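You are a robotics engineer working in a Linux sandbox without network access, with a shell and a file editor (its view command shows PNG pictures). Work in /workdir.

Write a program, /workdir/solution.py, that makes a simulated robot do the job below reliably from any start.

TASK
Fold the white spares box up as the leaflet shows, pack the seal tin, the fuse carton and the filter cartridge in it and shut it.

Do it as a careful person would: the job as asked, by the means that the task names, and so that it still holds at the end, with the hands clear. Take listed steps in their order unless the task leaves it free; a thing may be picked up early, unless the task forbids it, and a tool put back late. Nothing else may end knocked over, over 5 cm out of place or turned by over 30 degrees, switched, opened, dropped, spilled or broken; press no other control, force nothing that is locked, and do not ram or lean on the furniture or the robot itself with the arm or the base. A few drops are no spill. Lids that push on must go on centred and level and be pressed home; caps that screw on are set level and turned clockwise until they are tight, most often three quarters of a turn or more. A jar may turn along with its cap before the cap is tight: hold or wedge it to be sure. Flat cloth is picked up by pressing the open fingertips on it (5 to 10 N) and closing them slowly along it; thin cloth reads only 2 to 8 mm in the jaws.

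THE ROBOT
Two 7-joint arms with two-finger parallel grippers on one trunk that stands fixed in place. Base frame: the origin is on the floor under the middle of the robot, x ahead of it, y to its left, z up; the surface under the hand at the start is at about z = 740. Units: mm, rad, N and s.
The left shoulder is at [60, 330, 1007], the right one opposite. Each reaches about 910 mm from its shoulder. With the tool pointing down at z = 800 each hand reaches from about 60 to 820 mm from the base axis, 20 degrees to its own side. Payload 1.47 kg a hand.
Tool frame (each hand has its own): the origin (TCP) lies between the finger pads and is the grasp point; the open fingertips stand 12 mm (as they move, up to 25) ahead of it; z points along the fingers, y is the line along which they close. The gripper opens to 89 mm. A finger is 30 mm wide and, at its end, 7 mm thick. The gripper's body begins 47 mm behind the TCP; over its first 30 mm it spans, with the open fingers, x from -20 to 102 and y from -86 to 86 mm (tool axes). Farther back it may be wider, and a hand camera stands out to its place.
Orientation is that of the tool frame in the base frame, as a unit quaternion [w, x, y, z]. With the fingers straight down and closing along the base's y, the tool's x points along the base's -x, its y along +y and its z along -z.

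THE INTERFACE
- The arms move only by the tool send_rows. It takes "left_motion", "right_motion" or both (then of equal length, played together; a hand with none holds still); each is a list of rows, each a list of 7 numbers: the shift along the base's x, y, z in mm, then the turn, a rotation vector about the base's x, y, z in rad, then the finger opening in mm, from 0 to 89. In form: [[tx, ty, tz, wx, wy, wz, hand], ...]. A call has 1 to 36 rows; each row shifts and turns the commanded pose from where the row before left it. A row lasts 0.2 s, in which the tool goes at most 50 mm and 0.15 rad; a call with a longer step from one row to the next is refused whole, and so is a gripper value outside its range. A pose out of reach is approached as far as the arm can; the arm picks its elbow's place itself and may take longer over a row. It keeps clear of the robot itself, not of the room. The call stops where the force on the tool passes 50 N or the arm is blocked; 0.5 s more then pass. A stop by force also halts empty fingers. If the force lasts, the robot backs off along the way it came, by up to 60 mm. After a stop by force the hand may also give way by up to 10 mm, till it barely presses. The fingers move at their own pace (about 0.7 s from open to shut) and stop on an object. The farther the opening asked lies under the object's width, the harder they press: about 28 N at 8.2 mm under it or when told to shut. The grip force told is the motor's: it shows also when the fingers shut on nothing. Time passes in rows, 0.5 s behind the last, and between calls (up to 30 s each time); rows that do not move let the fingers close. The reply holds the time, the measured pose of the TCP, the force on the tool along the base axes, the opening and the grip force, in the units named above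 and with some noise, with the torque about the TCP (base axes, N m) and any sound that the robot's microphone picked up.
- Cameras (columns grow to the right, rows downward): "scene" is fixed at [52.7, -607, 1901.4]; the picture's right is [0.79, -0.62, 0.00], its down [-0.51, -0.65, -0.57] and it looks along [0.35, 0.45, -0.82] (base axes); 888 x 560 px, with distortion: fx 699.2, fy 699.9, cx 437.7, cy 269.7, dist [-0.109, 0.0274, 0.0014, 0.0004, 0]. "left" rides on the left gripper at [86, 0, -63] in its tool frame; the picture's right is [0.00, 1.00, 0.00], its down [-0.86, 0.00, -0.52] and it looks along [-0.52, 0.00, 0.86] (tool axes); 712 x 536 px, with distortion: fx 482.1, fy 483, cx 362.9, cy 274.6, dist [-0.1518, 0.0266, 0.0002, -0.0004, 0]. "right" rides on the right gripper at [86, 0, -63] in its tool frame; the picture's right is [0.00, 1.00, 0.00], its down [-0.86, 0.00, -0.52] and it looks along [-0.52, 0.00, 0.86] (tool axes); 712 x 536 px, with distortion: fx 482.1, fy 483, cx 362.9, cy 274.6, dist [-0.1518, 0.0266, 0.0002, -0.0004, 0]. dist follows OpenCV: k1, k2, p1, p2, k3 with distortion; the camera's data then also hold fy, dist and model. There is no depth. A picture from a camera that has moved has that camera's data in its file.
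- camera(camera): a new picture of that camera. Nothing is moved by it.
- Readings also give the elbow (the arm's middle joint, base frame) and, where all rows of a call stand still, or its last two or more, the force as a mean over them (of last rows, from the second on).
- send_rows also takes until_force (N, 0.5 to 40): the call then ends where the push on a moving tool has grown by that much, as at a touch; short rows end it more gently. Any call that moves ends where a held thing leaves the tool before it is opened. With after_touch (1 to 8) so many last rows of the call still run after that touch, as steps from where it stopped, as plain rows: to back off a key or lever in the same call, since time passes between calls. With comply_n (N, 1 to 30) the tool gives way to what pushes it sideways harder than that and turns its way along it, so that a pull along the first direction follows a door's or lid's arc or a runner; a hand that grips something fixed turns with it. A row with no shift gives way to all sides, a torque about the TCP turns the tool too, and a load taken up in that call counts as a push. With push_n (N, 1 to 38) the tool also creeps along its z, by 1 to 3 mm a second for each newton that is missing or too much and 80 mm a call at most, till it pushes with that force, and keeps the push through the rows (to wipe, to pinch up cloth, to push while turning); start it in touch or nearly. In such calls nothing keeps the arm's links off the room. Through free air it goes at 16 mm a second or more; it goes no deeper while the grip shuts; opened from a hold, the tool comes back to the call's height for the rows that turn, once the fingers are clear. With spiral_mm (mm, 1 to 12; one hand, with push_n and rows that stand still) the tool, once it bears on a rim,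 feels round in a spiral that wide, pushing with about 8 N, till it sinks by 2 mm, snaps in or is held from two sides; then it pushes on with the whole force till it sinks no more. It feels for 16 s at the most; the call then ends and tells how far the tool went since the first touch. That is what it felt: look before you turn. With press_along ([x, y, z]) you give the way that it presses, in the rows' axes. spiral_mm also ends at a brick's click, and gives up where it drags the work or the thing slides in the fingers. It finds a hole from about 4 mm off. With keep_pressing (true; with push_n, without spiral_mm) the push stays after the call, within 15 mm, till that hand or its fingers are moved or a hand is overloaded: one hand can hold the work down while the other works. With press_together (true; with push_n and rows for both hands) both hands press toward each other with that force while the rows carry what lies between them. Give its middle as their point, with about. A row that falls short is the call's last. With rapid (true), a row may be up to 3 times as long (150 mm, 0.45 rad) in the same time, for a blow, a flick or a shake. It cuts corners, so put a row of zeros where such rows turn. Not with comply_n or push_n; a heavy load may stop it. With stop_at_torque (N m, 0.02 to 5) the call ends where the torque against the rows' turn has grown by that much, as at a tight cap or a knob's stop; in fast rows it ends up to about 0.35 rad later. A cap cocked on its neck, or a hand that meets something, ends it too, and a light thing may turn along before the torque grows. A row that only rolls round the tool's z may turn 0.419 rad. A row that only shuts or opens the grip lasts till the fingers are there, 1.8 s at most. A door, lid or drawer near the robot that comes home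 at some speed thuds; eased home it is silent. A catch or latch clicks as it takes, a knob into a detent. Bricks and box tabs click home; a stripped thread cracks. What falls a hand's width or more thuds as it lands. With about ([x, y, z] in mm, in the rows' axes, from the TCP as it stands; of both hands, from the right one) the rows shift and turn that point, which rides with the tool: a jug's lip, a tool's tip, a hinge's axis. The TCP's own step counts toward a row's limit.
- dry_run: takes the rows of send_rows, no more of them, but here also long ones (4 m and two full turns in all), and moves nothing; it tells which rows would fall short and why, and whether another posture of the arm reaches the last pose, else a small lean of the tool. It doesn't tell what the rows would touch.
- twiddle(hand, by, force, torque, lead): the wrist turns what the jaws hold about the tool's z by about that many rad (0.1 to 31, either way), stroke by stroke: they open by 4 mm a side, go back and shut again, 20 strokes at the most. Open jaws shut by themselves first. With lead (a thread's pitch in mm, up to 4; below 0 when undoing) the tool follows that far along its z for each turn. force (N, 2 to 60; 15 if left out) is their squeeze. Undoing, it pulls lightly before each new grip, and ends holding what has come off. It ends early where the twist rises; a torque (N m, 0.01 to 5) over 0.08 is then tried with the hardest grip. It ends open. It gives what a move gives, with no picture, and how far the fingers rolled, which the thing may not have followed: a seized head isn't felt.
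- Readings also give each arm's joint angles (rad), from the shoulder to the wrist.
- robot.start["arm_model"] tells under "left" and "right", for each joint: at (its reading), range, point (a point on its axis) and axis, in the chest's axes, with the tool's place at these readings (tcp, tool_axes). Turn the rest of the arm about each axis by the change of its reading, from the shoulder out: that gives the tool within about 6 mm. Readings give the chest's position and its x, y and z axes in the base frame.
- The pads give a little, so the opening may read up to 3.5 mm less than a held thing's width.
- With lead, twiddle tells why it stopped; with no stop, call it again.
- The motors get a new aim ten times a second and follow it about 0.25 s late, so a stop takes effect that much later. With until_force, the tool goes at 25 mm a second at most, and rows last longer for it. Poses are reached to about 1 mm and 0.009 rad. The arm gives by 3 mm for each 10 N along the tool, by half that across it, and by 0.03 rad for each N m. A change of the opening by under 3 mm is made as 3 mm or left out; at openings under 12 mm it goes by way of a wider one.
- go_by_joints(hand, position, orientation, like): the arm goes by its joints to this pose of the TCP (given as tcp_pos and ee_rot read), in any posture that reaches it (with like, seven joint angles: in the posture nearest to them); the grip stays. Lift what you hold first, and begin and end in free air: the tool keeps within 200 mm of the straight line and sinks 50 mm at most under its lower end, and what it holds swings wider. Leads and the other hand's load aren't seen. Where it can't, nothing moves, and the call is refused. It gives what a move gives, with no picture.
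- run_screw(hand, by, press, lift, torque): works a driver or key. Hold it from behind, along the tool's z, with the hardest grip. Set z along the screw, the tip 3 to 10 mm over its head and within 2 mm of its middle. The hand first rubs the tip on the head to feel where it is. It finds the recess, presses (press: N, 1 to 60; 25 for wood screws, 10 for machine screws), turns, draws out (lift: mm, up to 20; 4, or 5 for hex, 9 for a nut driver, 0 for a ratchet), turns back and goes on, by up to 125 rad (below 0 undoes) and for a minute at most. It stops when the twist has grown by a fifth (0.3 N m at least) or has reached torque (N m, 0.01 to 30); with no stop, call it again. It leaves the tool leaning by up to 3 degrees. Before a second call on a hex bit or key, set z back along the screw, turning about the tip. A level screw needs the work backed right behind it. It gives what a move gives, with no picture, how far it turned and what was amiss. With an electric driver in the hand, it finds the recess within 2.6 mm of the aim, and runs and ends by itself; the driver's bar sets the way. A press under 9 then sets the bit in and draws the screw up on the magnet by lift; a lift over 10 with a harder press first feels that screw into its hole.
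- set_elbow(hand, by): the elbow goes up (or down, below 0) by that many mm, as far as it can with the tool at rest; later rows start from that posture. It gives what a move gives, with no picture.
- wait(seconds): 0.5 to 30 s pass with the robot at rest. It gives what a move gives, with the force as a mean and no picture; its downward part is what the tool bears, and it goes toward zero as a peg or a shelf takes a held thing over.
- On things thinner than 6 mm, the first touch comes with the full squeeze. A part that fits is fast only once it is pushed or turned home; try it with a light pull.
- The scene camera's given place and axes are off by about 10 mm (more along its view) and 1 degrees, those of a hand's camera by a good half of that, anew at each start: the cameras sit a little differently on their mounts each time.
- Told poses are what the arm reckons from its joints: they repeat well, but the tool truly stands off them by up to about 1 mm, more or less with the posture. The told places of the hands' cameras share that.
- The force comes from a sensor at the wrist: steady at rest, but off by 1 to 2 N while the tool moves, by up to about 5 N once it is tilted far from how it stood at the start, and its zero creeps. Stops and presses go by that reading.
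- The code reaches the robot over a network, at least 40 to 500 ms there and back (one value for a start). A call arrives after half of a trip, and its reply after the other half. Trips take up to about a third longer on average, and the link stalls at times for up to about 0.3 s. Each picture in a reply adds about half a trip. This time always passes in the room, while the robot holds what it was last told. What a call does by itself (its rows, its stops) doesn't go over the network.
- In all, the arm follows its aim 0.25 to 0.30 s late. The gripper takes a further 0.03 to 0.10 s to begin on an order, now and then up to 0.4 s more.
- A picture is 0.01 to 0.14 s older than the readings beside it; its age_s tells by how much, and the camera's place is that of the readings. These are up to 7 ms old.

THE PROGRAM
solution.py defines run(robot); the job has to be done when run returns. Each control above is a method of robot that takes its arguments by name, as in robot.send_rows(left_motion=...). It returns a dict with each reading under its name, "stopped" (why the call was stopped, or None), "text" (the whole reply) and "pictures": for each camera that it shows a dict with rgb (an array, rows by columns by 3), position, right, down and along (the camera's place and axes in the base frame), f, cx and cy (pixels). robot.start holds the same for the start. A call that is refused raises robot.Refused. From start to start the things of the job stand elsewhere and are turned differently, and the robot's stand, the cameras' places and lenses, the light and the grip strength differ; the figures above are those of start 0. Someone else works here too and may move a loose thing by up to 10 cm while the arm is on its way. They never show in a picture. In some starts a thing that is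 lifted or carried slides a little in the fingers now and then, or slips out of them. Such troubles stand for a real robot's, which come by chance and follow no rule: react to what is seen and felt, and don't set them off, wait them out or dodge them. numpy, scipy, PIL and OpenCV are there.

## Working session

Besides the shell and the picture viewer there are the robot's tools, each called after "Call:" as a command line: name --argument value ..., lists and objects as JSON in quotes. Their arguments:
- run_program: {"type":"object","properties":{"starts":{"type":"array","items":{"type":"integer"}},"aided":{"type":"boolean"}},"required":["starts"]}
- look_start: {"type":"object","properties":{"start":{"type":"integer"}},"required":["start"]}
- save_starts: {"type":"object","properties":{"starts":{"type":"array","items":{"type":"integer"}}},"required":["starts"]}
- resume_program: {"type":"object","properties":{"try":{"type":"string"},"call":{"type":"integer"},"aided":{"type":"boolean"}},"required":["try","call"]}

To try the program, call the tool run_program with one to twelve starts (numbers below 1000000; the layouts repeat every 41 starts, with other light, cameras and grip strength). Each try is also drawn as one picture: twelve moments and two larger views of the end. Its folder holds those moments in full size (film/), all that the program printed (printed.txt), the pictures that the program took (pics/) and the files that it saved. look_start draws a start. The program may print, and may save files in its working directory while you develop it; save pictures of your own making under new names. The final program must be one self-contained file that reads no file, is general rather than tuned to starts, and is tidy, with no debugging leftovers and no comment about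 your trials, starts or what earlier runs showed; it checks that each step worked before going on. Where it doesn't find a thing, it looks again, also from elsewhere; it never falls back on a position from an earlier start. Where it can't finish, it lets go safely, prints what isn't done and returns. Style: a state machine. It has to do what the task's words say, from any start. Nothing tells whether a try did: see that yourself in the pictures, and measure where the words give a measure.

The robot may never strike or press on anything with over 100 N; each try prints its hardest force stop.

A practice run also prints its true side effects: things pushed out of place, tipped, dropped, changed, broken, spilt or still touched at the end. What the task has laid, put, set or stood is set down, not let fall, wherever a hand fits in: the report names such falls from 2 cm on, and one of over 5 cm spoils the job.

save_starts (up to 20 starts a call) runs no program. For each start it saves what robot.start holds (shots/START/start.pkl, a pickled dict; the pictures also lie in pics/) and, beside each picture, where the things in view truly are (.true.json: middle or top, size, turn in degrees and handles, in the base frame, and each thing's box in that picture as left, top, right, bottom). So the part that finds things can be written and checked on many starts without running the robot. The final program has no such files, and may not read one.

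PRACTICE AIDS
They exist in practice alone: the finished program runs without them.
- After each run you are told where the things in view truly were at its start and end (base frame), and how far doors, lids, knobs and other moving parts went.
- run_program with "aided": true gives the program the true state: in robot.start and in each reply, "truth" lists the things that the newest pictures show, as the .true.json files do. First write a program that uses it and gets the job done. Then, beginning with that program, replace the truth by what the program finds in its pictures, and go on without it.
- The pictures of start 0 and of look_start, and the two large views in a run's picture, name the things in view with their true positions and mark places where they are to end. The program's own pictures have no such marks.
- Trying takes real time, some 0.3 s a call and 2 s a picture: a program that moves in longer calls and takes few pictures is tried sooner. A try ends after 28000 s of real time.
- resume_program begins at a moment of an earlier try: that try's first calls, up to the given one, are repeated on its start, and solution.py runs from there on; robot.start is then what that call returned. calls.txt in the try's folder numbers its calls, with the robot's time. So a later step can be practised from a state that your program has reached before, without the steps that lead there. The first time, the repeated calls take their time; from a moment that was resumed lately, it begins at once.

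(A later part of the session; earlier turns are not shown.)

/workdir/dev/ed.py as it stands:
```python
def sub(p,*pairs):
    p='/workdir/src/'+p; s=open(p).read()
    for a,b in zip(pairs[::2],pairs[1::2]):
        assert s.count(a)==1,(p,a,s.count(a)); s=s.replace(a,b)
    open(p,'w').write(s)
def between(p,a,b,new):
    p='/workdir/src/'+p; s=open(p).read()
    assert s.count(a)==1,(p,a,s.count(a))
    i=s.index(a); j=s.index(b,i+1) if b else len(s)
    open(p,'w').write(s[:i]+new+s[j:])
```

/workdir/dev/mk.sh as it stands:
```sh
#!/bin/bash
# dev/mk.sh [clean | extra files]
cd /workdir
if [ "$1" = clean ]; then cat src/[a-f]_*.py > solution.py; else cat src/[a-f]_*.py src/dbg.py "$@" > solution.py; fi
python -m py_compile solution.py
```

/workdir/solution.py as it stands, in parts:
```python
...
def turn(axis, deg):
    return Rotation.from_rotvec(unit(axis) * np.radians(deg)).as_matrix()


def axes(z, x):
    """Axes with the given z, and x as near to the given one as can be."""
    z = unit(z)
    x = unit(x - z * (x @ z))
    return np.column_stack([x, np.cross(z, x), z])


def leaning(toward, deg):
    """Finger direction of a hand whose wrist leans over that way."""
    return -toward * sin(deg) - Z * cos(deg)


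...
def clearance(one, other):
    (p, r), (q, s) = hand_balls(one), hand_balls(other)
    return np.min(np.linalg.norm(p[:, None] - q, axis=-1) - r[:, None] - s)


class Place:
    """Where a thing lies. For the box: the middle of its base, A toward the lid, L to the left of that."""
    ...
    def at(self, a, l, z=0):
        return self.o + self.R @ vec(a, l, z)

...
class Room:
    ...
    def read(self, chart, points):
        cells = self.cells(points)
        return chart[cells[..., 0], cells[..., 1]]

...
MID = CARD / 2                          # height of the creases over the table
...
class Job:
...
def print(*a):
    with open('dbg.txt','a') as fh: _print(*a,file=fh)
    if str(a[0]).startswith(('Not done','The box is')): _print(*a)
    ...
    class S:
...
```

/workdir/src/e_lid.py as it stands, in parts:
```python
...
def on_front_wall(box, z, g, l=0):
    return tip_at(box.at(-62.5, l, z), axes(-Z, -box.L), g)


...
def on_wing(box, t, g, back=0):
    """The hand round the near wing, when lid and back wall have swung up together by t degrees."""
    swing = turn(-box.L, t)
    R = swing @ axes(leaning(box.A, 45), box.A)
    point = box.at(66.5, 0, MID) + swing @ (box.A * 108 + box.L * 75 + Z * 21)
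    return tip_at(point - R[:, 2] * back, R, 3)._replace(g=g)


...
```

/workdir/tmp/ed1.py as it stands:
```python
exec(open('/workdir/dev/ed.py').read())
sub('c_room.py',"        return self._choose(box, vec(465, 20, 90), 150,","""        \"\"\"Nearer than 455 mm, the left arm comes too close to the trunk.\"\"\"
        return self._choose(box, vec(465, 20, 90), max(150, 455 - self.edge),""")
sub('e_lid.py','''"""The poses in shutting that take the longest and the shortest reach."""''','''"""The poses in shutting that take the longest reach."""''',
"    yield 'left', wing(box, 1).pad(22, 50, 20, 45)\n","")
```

```bash
cd /workdir; cat src/a_base.py src/d_fold.py
```

```text
"""Folds the white spares box, packs the three spares into it and shuts it."""
import re
from collections import Counter, namedtuple
from contextlib import suppress
from functools import partial
from itertools import groupby, permutations, product, takewhile

import cv2
import numpy as np
from scipy.ndimage import distance_transform_edt, gaussian_filter1d
from scipy.optimize import least_squares
from scipy.spatial import cKDTree
from scipy.spatial.transform import Rotation

# ---------------------------------------------------------------- geometry

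X, Y, Z = np.eye(3)
TABLE = 740.0
HANDS = ('left', 'right')
OUTWARD = {'left': 1, 'right': -1}
SHOULDER = {hand: np.array([60, 330 * OUTWARD[hand], 1007]) for hand in HANDS}
STIFFNESS = 1.6                         # N/mm, of a fingertip in contact

Pose = namedtuple('Pose', 'p R g')      # TCP, tool axes, finger opening


class Trouble(Exception):
    """A step did not work."""


class OutOfReach(Trouble):
    """A hand fell short of its way."""


def vec(*v):
    return np.array(v, float)


def unit(v):
    v = np.asarray(v, float)
    return v / np.linalg.norm(v)


def sin(deg):
    return np.sin(np.radians(deg))


def cos(deg):
    return np.cos(np.radians(deg))


def wrap(deg):
    return (deg + 180) % 360 - 180


def beyond(value, limit):
    return np.maximum(value - limit, 0)


def turn(axis, deg):
    return Rotation.from_rotvec(unit(axis) * np.radians(deg)).as_matrix()


def axes(z, x):
    """Axes with the given z, and x as near to the given one as can be."""
    z = unit(z)
    x = unit(x - z * (x @ z))
    return np.column_stack([x, np.cross(z, x), z])


def leaning(toward, deg):
    """Finger direction of a hand whose wrist leans over that way."""
    return -toward * sin(deg) - Z * cos(deg)


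def tip_ahead(g):
    """How far the fingertips stand ahead of the TCP at this opening."""
    return float(np.interp(g, [0, 10, 30, 50, 70, 89], [24.6, 25, 24.9, 22.8, 19, 12.1]))


def tip_of(pose, finger=None):
    """Point between the fingertips, or the pad's tip of the finger on the side `finger`."""
    across = 0 if finger is None else np.sign(pose.R[:, 1] @ finger) * pose.g / 2
    return pose.p + pose.R @ vec(0, across, tip_ahead(pose.g))


def tip_at(point, R, g, finger=None):
    """The pose that brings tip_of to this point."""
    return Pose(point - tip_of(Pose(np.zeros(3), R, g), finger), R, g)


def moved(pose, by, g=None):
    return Pose(pose.p + by, pose.R, pose.g if g is None else g)


def stretch(hand, pose):
    """Distance from shoulder to wrist that a pose takes; the arm spans from 170 to 649 mm."""
    arm = pose.p - 247 * pose.R[:, 2] - SHOULDER[hand]
    along = arm @ pose.R[:, 2]
    return np.hypot(along, np.sqrt(np.sum(arm * arm, axis=-1) - along ** 2) - 76)


def hand_balls(pose):
    """Middles and radii of balls that cover a hand, its camera and its wrist."""
    finger = [(pose.g / 2 + 4, 8, 16), (pose.g / 2 + 8, -18, 18), (pose.g / 2.7 + 38, -50, 18), (25, -68, 32)]
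    balls = np.array([*((0, side * y, z, radius) for side in (1, -1) for y, z, radius in finger),
                      *((0, 0, z, 46) for z in range(-100, -290, -45)),
                      (-44, 0, -97, 28), (60, 0, -103, 18), (89, 0, -80, 28)])
    return pose.p + balls[:, :3] @ pose.R.T, balls[:, 3]


def clearance(one, other):
    (p, r), (q, s) = hand_balls(one), hand_balls(other)
    return np.min(np.linalg.norm(p[:, None] - q, axis=-1) - r[:, None] - s)


class Place:
    """Where a thing lies. For the box: the middle of its base, A toward the lid, L to the left of that."""

    def __init__(self, x, y, deg):
        self.o, self.deg = vec(x, y, TABLE), deg
        self.R = turn(Z, deg)
        self.A, self.L = self.R[:, 0], self.R[:, 1]

    def at(self, a, l, z=0):
        return self.o + self.R @ vec(a, l, z)

    def world(self, points):
        return self.o + points @ self.R.T

    def local(self, points):
        return (points - self.o) @ self.R


# ---------------------------------------------------------------- arms

class Arms:
    """Moves the hands along lists of poses and keeps what they were last told."""

    def __init__(self, robot):
        self.robot = robot
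        self.read = dict(robot.start)
        self.aim, self.strain, self.floor, self.heard = {}, {}, {}, ''
        for hand in HANDS:
            self.aim[hand] = self.pose(hand)._replace(g=min(89.0, self.width(hand)))

    def pose(self, hand):
        w, x, y, z = self.read[hand + '_ee_rot']
        return Pose(vec(*self.read[hand + '_tcp_pos']), Rotation.from_quat([x, y, z, w]).as_matrix(),
                    self.width(hand))

    def width(self, hand):
        return self.read[hand + '_width']

    def force(self, hand):
        return vec(*self.read[hand + '_wrist_force'])

    def sync(self, hand):
        self.aim[hand] = self.pose(hand)._replace(g=self.aim[hand].g)

    def note(self, reply):
        self.read.update(reply)
        self.heard += str(reply.get('heard', ''))
        for hand in HANDS:
            if any(key.startswith(hand + ' hand out of reach') for key in reply):
                raise OutOfReach('the %s hand cannot reach there' % hand)
        return reply

    def wait(self, seconds):
        self.note(self.robot.wait(seconds=seconds))

    def settle(self, hand, pose, like=(0.2, -0.5, 0.0, 2.2, -0.1, 0.9, 0.3)):
        """Goes to the pose in a posture like that: as a rule, with the elbow up and the wrist in the middle of its range."""
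        x, y, z, w = Rotation.from_matrix(pose.R).as_quat().tolist()
        self.note(self.robot.go_by_joints(hand=hand, position=pose.p.tolist(), orientation=[w, x, y, z], like=list(like)))
        self.sync(hand)

    def _stations(self, paths, step, swing):
        """The poses after each row, with equally many for both hands."""
        legs = max(len(path) for path in paths.values())
        paths = {h: [self.aim[h], *path] + [path[-1]] * (legs - len(path)) for h, path in paths.items()}
        out = {h: [] for h in paths}
        for i in range(legs):
            spin = {h: Rotation.from_matrix(p[i + 1].R @ p[i].R.T).as_rotvec() for h, p in paths.items()}
            rows = max(max(np.linalg.norm(p[i + 1].p - p[i].p) / step, np.linalg.norm(spin[h]) / swing)
                       for h, p in paths.items())
            rows = max(1, int(np.ceil(rows - 1e-6)))
            for h, p in paths.items():
                a, b = p[i], p[i + 1]
                for t in np.arange(1, rows + 1) / rows:
                    R = Rotation.from_rotvec(spin[h] * t).as_matrix() @ a.R
                    out[h].append(Pose(a.p + (b.p - a.p) * t, R, a.g + (b.g - a.g) * t))
        return out

    @staticmethod
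    def _rows(start, stations):
        return [[float(v) for v in (*(b.p - a.p), *Rotation.from_matrix(b.R @ a.R.T).as_rotvec(), b.g)]
                for a, b in zip([start, *stations], stations)]

    def send(self, paths, step=40, swing=0.14, rest=0, **options):
        """Plays the paths ({hand: poses}); gives the reason of a stop and what was left undone."""
        todo = self._stations(paths, step, swing)
        todo = {h: s + s[-1:] * rest for h, s in todo.items()}
        while any(todo.values()):
            rows = {h + '_motion': self._rows(self.aim[h], s[:36]) for h, s in todo.items()}
            why = self.note(self.robot.send_rows(**rows, **options))['stopped']
            if why:
                row = re.search(r'row (\d+)', why)
                done = int(row.group(1)) - 1 if row else 0
                for h, s in todo.items():
                    self.aim[h] = s[min(done, len(s) - 1)]
                    if "on the row's line" in why:
                        way = s[-1].p - s[0].p
                        way = way / max(np.linalg.norm(way), 1e-6)
                        self.aim[h] = moved(self.aim[h], way * ((self.pose(h).p - self.aim[h].p) @ way))
                    else:
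                        self.sync(h)
                return why, {h: s[done:] for h, s in todo.items()}
            for h, s in todo.items():
                self.aim[h] = s[:36][-1]
            todo = {h: s[36:] for h, s in todo.items()}
        return None, todo

    def follow(self, paths, **options):
        """Plays the paths to their end; a flap that slips off the fingers is no reason to stop."""
        for _ in range(6):
            why, paths = self.send(paths, **options)
            if why is None:
                return
            if 'left the tool' not in why:
                break
        raise Trouble('the arm was stopped ' + why)

    def go(self, hand, *path, **options):
        self.follow({hand: list(path)}, **options)

    def shift(self, hand, by, g=None, **options):
        self.go(hand, moved(self.aim[hand], by, g), **options)

    def lower(self, hand, depth, sure, force, step):
        """Creeps down until something is felt, and gives the depth reached. Above `sure` it tries again, harder."""
        top, goal = self.pose(hand).p[2], moved(self.aim[hand], -Z * depth)
        for limit in (force, 2 * force):
            if top - self.pose(hand).p[2] < sure:
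                self.send({hand: [goal]}, step=step, until_force=limit)
        return top - self.pose(hand).p[2]

    def press(self, hand, force):
        """Presses straight down, eases off what that drags sideways, and keeps on pressing until this hand is moved."""
        free, ease = self.force(hand), np.zeros(3)
        self.strain[hand] = -Z * force / STIFFNESS
        for rows, may_ease in ((4, True), (3, True), (3, False), (3, False)):
            stopped = self.note(self.robot.send_rows(
                **{hand + '_motion': [[*(ease / rows).tolist(), 0, 0, 0, float(self.aim[hand].g)]] * rows},
                push_n=force, keep_pressing=True, press_along=[0.0, 0.0, -1.0]))['stopped']
            self.sync(hand)
            self.strain[hand] += ease
            felt = self.force(hand) - free
            ease = felt * vec(1, 1, 0) / STIFFNESS * (may_ease and np.hypot(*felt[:2]) > 2)
            if not stopped and not ease.any():
                return
        raise Trouble('the %s hand finds no hold' % hand)

    def release(self, *hands, aside=0):
        """Takes presses back the way they were built up, so that nothing is dragged along."""
        paths = {h: [moved(self.aim[h], Z * 8 + aside - self.strain.pop(h))] for h in hands if h in self.strain}
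        if paths:
            self.follow(paths, step=12)
        for hand in paths:
            self.sync(hand)

    @staticmethod
    def heading(hand, R):
        """Which way the camera side points, counted without a jump over the wrist's whole range."""
        upright = Rotation.align_vectors([-Z], [R[:, 2]])[0].apply(R[:, 0])
        shift = 25 * OUTWARD[hand]
        return wrap(np.degrees(np.arctan2(upright[1], upright[0])) + shift) - shift

    def route(self, hand, goal, over, wide):
        """Up to the height `over`, across in a bow that is so wide, and down to the goal."""
        start = self.aim[hand]
        a, b = (moved(p, Z * max(0, TABLE + over - tip_of(p)[2])) for p in (start, goal))
        first, last = self.heading(hand, a.R), self.heading(hand, b.R)
        path = [a]
        for t in (0.25, 0.5, 0.75):
            z = unit(a.R[:, 2] * (1 - t) + b.R[:, 2] * t)
            level = axes(-Z, turn(Z, first + (last - first) * t) @ X)
            R = Rotation.align_vectors([z], [-Z])[0].as_matrix() @ level
            bow = vec(0, OUTWARD[hand], 0.5) * wide
            path.append(Pose(a.p + (b.p - a.p) * t + bow, R, a.g + (b.g - a.g) * t))
        return path + [b, goal]

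    def risk(self, plan):
        """A cost that grows as the hands come near each other in these moves."""
        now, cost = dict(self.aim), 0
        for paths in plan:
            for poses in zip(*self._stations(paths, 30, 0.15).values()):
                now.update(zip(paths, poses))
                cost += beyond(22, clearance(*now.values())) ** 2
        return cost

    def travel(self, goals, over=90):
        """Takes the hands ({hand: pose}) through free air: together or in turn, whichever keeps them apart."""
        self.release(*goals)
        turns = [[list(goals)], *([[hand] for hand in order] for order in permutations(goals) if len(goals) > 1)]
        ways = list(product(turns, (0, 100)))
        while True:
            plans = [[{h: self.route(h, goals[h], over, wide) for h in hands} for hands in order] for order, wide in ways]
            best = np.argmin([self.risk(plan) + 50 * rank for rank, plan in enumerate(plans)])
            try:
                for paths in plans[best]:
                    self.follow(paths, step=48, swing=0.145)
                return
            except OutOfReach:
                del ways[best]
                if len(ways) < len(turns):
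                    raise
            finally:
                for hand in goals:
                    self.sync(hand)

    def reach_round(self, goals):
        """Travels with the left elbow swung outward, so that the right wrist finds room beside that forearm."""
        high = moved(goals['left'], Z * 100)
        self.travel({**goals, 'left': high}, over=120)
        self.settle('left', high, (-0.2, 0.6, 0.7, 1.7, -0.4, 1.2, self.read['left_joint angles'][6]))
        self.go('left', goals['left'], step=25)


# ---------------------------------------------------------------- folding the tray
# The blank lies with its lid away from the robot. One hand holds it down, the other one folds.

MID = CARD / 2                          # height of the creases over the table
HAND_AT = {1: 'left', -1: 'right'}


class Flap(namedtuple('Flap', 'name hinge out length camera top lean push', defaults=[28, 10])):
    """A panel to fold: a point under its crease, the way out to its edge, and how the hand goes about it.

    That is: the side of the hand's camera, the angle to fold to, the greatest lean, and the push that lifts the edge.
    """

    def pad(self, out, z, lean, g, finger=1):
        """The tip of the outer (or, with -1, the inner) pad at this place beside the crease."""
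        R = axes(leaning(self.out, lean), self.camera)
        return tip_at(self.hinge + self.out * out + Z * z, R, g, self.out * finger)

    def above(self, g=45):
        return self.pad(self.length + 10, 60, 5, g)


def over_hold(point, toward, lean, camera, g):
    return tip_at(point + Z * 25, axes(leaning(toward, lean), camera), g)


def hold(arms, hand, force):
    """Comes down from a pose of over_hold and keeps the card pressed."""
    arms.shift(hand, -Z * 13, step=12)
    arms.press(hand, force)


def bear_on(arms, hand, way, push, free):
    """Moves on along `way` until the finger pushes with about that force, and only lightly on the table."""
    for _ in range(4):
        felt = arms.force(hand) - free
        missing = push + felt @ way
        if abs(missing) < 1.2 and felt[2] < 8:
            return
        arms.shift(hand, way * np.clip(missing / STIFFNESS, -4, 5) + Z * beyond(felt[2], 6) / 5, step=2)


def roll_up(arms, hand, flap):
    """Takes the pad, and by friction the edge that it bears on, up round the flap's crease."""
    start = tip_of(arms.aim[hand], flap.out) - flap.hinge
    radius, floor, g = start @ flap.out, start[2], arms.aim[hand].g
    arms.go(hand, *(flap.pad(radius * cos(t), floor + radius * sin(t), 5 + t / 4, g) for t in range(5, 51, 5)), step=6)


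def lift_flap(arms, hand, flap):
    """Lays a pad against the edge of a flap that lies flat, and rolls it up; harder, if the edge slips off."""
    for push in flap.push + vec(0, 3, 5):
        arms.go(hand, flap.pad(flap.length + 10, 25, 5, 45), flap.pad(flap.length + 10, 4, 5, 45), step=12)
        free = arms.force(hand)
        arms.lower(hand, 7, tip_of(arms.pose(hand), flap.out)[2] - TABLE - 2, force=2, step=0.8)
        arms.floor[hand] = tip_of(arms.aim[hand], flap.out)[2] - TABLE
        down = moved(arms.aim[hand], -Z * 1.2 - flap.out)
        arms.go(hand, down, moved(down, -flap.out * (8 + push / STIFFNESS)), step=2.5)
        bear_on(arms, hand, -flap.out, push, free)
        if (arms.force(hand) - free) @ flap.out < push / 2:
            raise Trouble('the finger found no edge to bear on')
        roll_up(arms, hand, flap)
        if (arms.force(hand) - free) @ flap.out > 3:
            return
    raise Trouble('the %s slips off the finger' % flap.name)


def fold_over(arms, hand, flap, g):
    """Lets a lifted flap sink back, gets under its edge and pushes it round."""
    r = flap.length

    def pushing(t):
        lean = min(np.interp(t, [40, 90, 150], [10, 18, 28]), flap.lean)
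        under = np.interp(t, [20, 80, 110, 150], [11, 14, 13, 6])
        if t > 90 - lean:
            out, z = (r - under) * cos(t), (r - under) * sin(t)
        else:
            out, z = r * cos(t) - under * sin(lean), r * sin(t) - under * cos(lean)
        return flap.pad(out + MID * sin(t), max(3.5, MID + z - MID * cos(t)), lean, np.interp(t, [90, 130], [g, 14]))

    arms.go(hand, flap.pad(r * cos(50) + 10, r * sin(50) + 6, 15, g), flap.pad(r + 8, 30, 10, g),
            flap.pad(r + 6, 3.5, 10, g), step=14)
    arms.go(hand, *map(pushing, range(10, min(flap.top, 140) + 1, 10)), step=8)
    if flap.top > 140:
        arms.go(hand, pushing(flap.top), step=2)


def let_rise(arms, hand, flap):
    """Lets go of a flap that was folded so far over that it springs back to about upright."""
    back = [(-22, -14, 25, 20), (2, -5, 20, 45), (22, 8, 20, 45)]
    arms.go(hand, *(flap.pad(out, flap.length + z, min(lean, flap.lean), g) for out, z, lean, g in back), step=12)


def side_wall(box, side):
    return Flap(HAND_AT[side] + ' side', box.at(0, side * 81.5), box.L * side, 49.5, box.A, 156)


def over_base(box, side):
    """Where the other hand holds while this side is worked on."""
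    return over_hold(box.at(0, -side * 12), -box.L * side, 25, -box.L * side, 50)


def at_ear(box, side, end, along, inward, back=0):
    """The inner pad's tip beside an ear's crease, with the outer finger just outside the side wall."""
    out = box.L * side
    g = max(12, (inward + 7) / cos(22))
    point = box.at(end * (63 + along), side * (81.5 - inward), max(8, 3.5 + g * sin(22)))
    R = axes(leaning(out, 22), box.A)
    return tip_at(point - R[:, 2] * back, R, g, -out)


def over_ear(box, side, end):
    return at_ear(box, side, end, 56, -36, 65)


def fold_ear(arms, box, side, end):
    """Sweeps an ear round with the inner finger, while the outer one backs the side wall."""
    sweep = [(56, -10), (54, 6), (47, 20), (37, 30), (22, 37), (0, 37), (-22, 31), (-38, 23)]
    for path, step in (([(56, -36, 2)], 15), (sweep, 9), ([(-52, 26), (-78, 26), (-78, 26, 55)], 14)):
        arms.go(HAND_AT[side], *(at_ear(box, side, end, *p) for p in path), step=step)


def straighten(arms, box, side):
    """Pushes a side wall upright again, which its ears have levered outward."""
    path = [(30, 60), (24, 35), (0, 35), (20, 38), (24, 70)]
    arms.go(HAND_AT[side], *(side_wall(box, side).pad(*p, 20, 30) for p in path), step=15)


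def inner_wall(box):
    return Flap('inner wall', box.at(-118, 0), -box.A, 52.5, box.L, 110, push=8)


def behind_front(box):
    """Where the left hand holds while the front wall is raised."""
    return over_hold(box.at(32, 0), box.A, 30, box.L, 0)


def raise_front_wall(arms, box, free):
    """Goes on from the creased inner wall: bears on its fold, and takes the front wall up by it."""
    wall = Flap('front wall', box.at(-66.5, 0), -box.A, 58, box.L, 90)
    arms.go('right', wall.pad(63, 34, 8, 65), wall.pad(63, 5, 5, 65), step=9)
    arms.go('right', wall.pad(63, arms.floor['right'] - 0.9, 5, 65), step=2)
    arms.shift('right', box.A * 9, step=2.5)
    bear_on(arms, 'right', box.A, 9, free)
    roll_up(arms, 'right', wall)
    fold_over(arms, 'right', wall, 65)
    arms.go('right', wall.pad(45, 45, 20, 65), wall.pad(60, 100, 20, 65), step=15)


def on_back_ears(box, z, g):
    return tip_at(box.at(68, 0, z), axes(leaning(box.A, 15), box.A), g)


def hold_sides(arms, box):
    """Presses both back ears down, which stands the sides upright and levels the front ears."""
    arms.go('left', on_back_ears(box, 60, 89), step=12)
    arms.go('left', on_back_ears(box, 55, 86), on_back_ears(box, 49.5, 70), step=1.5)
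    arms.press('left', 13)


def rolling(box, out, z, lean, g, aside=0):
    """The right hand's inner pad at the front wall. Leaning `aside`, it leaves room for the left hand."""
    R = turn(box.A, aside) @ axes(leaning(-box.A, lean), box.L)
    return tip_at(box.at(-66.5 - out, -25, z + 15 * sin(aside)), R, g, box.A)


def before_front(box):
    return rolling(box, 85, 112, 15, 60)


def roll_inner_wall(arms, box):
    """Rolls the inner wall over the ears with one finger, while the other one backs the front wall."""
    def round_crease(t, r):
        out, z = -8 - r * cos(t) - MID * sin(t), 53 - r * sin(t) + MID * cos(t)
        lean = np.interp(t, [0, 30, 65], [30, 22, 0])
        return rolling(box, out, z, lean, (2.5 - out) / cos(lean))

    arms.go('right', rolling(box, 85, 58, 15, 60), rolling(box, 66, 64, 25, 60), step=15)
    arms.go('right', *(rolling(box, *p, 28, 62) for p in [(48, 74), (24, 78), (0, 78), (-25, 75), (-44, 68)]), step=7)
    arms.go('right', *(round_crease(t, 36 + t / 20) for t in range(-10, 61, 10)), step=5)
    squeeze = [(-31, 19, 34, 0), (-33, 13, 36, 10), (-35, 6, 38, 22), (-27, 6, 30, 22), (-20, 6, 22, 22), (-4, 6, 0, 22)]
    arms.go('right', *(rolling(box, out, z, 0, g, aside) for out, z, g, aside in squeeze), step=3, rest=2)
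    if arms.width('right') > 21:
        raise Trouble('the inner wall did not come down')


def on_wall_top(box, z, aside=0):
    return tip_at(box.at(-62, 52 + aside, z + 15 * sin(40)), axes(leaning(box.L, 40), box.L), 0)


def press_tabs(arms, box):
    """The left hand presses the front wall's top, while the right one lets the tabs find their slots."""
    arms.release('left')
    arms.go('left', on_back_ears(box, 90, 89), step=20)
    arms.go('left', moved(on_wall_top(box, 105, 50), box.A * 70), on_wall_top(box, 80, 15), on_wall_top(box, 60))
    for force in (27, 36):
        arms.press('left', force)
        for g in (0, 17):
            arms.shift('right', 0 * Z, g, rest=3)
        if 'click' in arms.heard:
            break
    arms.go('right', rolling(box, -19, 10, 0, 32, 22), rolling(box, -19, 70, 0, 32, 22), step=15)
    arms.release('left')


def fold_poses(box):
    """The poses in folding that take the longest and the shortest reach."""
    for side in (1, -1):
        yield HAND_AT[side], over_ear(box, side, 1)
        yield HAND_AT[side], at_ear(box, side, 1, 47, 20)
        yield HAND_AT[side], at_ear(box, side, -1, 56, -36)
        yield HAND_AT[-side], over_base(box, side)
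    yield 'left', behind_front(box)
    yield 'left', on_back_ears(box, 80, 89)
    yield 'right', rolling(box, -35, 6, 0, 38)
    yield 'right', over_spare(box.at(34, 0), box.deg, 56, 70)
```

```bash
cd /workdir; python - <<'E'
exec(open('/workdir/dev/ed.py').read())
sub('e_lid.py', '''    """The hand round the near wing, when lid and back wall have swung up together by t degrees."""
    swing = turn(-box.L, t)
    R = swing @ axes(leaning(box.A, 45), box.A)
    point = box.at(66.5, 0, MID) + swing @ (box.A * 108 + box.L * 75 + Z * 21)
''', '''    """The hand round the near, inward leaning wing, when lid and back wall have swung up together by t degrees."""
    swing, inward = turn(-box.L, t), turn(box.A, 7)
    R = swing @ inward @ axes(leaning(box.A, 45), box.A)
    point = box.at(66.5, 0, MID) + swing @ (box.A * 108 + box.L * 75 + inward @ Z * 21)
''')
E
dev/mk.sh; python - <<'E'
import sys; sys.path.insert(0,'/workdir')
import solution as S, numpy as np
b=S.Place(500,-20,90)
for t in (0,30,50,64):
    print(t, S.clearance(S.on_wing(b,t,0), S.on_front_wall(b,31,0,l=-55)))
E
cat dev/sum.sh; cat dev/flaps.py | head -40
```

```text
0 220.01349681351832
30 157.14556589532344
50 97.9220101116849
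64 37.796802625978046
#!/bin/bash
# dev/sum.sh RUNNUMBER [maxlines]
for d in /workdir/runs/$1_*; do echo "== $(basename $d)"; grep -v '^plan' $d/dbg.txt | cut -c1-${3:-170} | head -${2:-40}; done
# dev/flaps.py RUN... : pad heights and forces in lift_flap / crease_front
import sys; sys.path.insert(0,'/workdir/dev')
from logs import *
import glob
for pat in sys.argv[1:]:
  for d in sorted(glob.glob('/workdir/runs/%s*'%pat)):
    run=d.split('/')[-1]; print('==',run); line=''; T={}
    for n,name,kw,r in logs(run):
        st=r['stack']
        for t in r.get('truth',[]): T[t['name']]=t
        if name!='send_rows' or not ('lift_flap' in st or (len(st)>1 and 'crease_front' in st and 'fold_over' not in st)):
            if line: print(line); line=''
            continue
        h='left' if 'left_motion' in kw else 'right'
        Q=q2R(r[h+'_ee_rot']); w=r[h+'_width']; mid=r[h+'_tcp_pos']+Q[:,2]*np.interp(w,[0,10,30,50,70,89],[24.6,25,24.9,22.8,19,12.1])
        if not line:
            out=-Q[:,2]*(1,1,0); out/=np.linalg.norm(out); f0=np.array(r[h+'_wrist_force']); p0=None
            line='%d %s %s %4.0f:'%(n,h[0],st[0][:8],np.degrees(np.arctan2(out[1],out[0])))
        pad=mid+Q[:,1]*np.sign(Q[:,1]@out)*w/2
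        if p0 is None: p0=pad
        f=np.array(r[h+'_wrist_force'])-f0
        line+=' %s[%.1f z%.1f f%.0f,%.0f]'%(st[-1][0],(pad-p0)@out,pad[2]-740,f@out,f[2])
```

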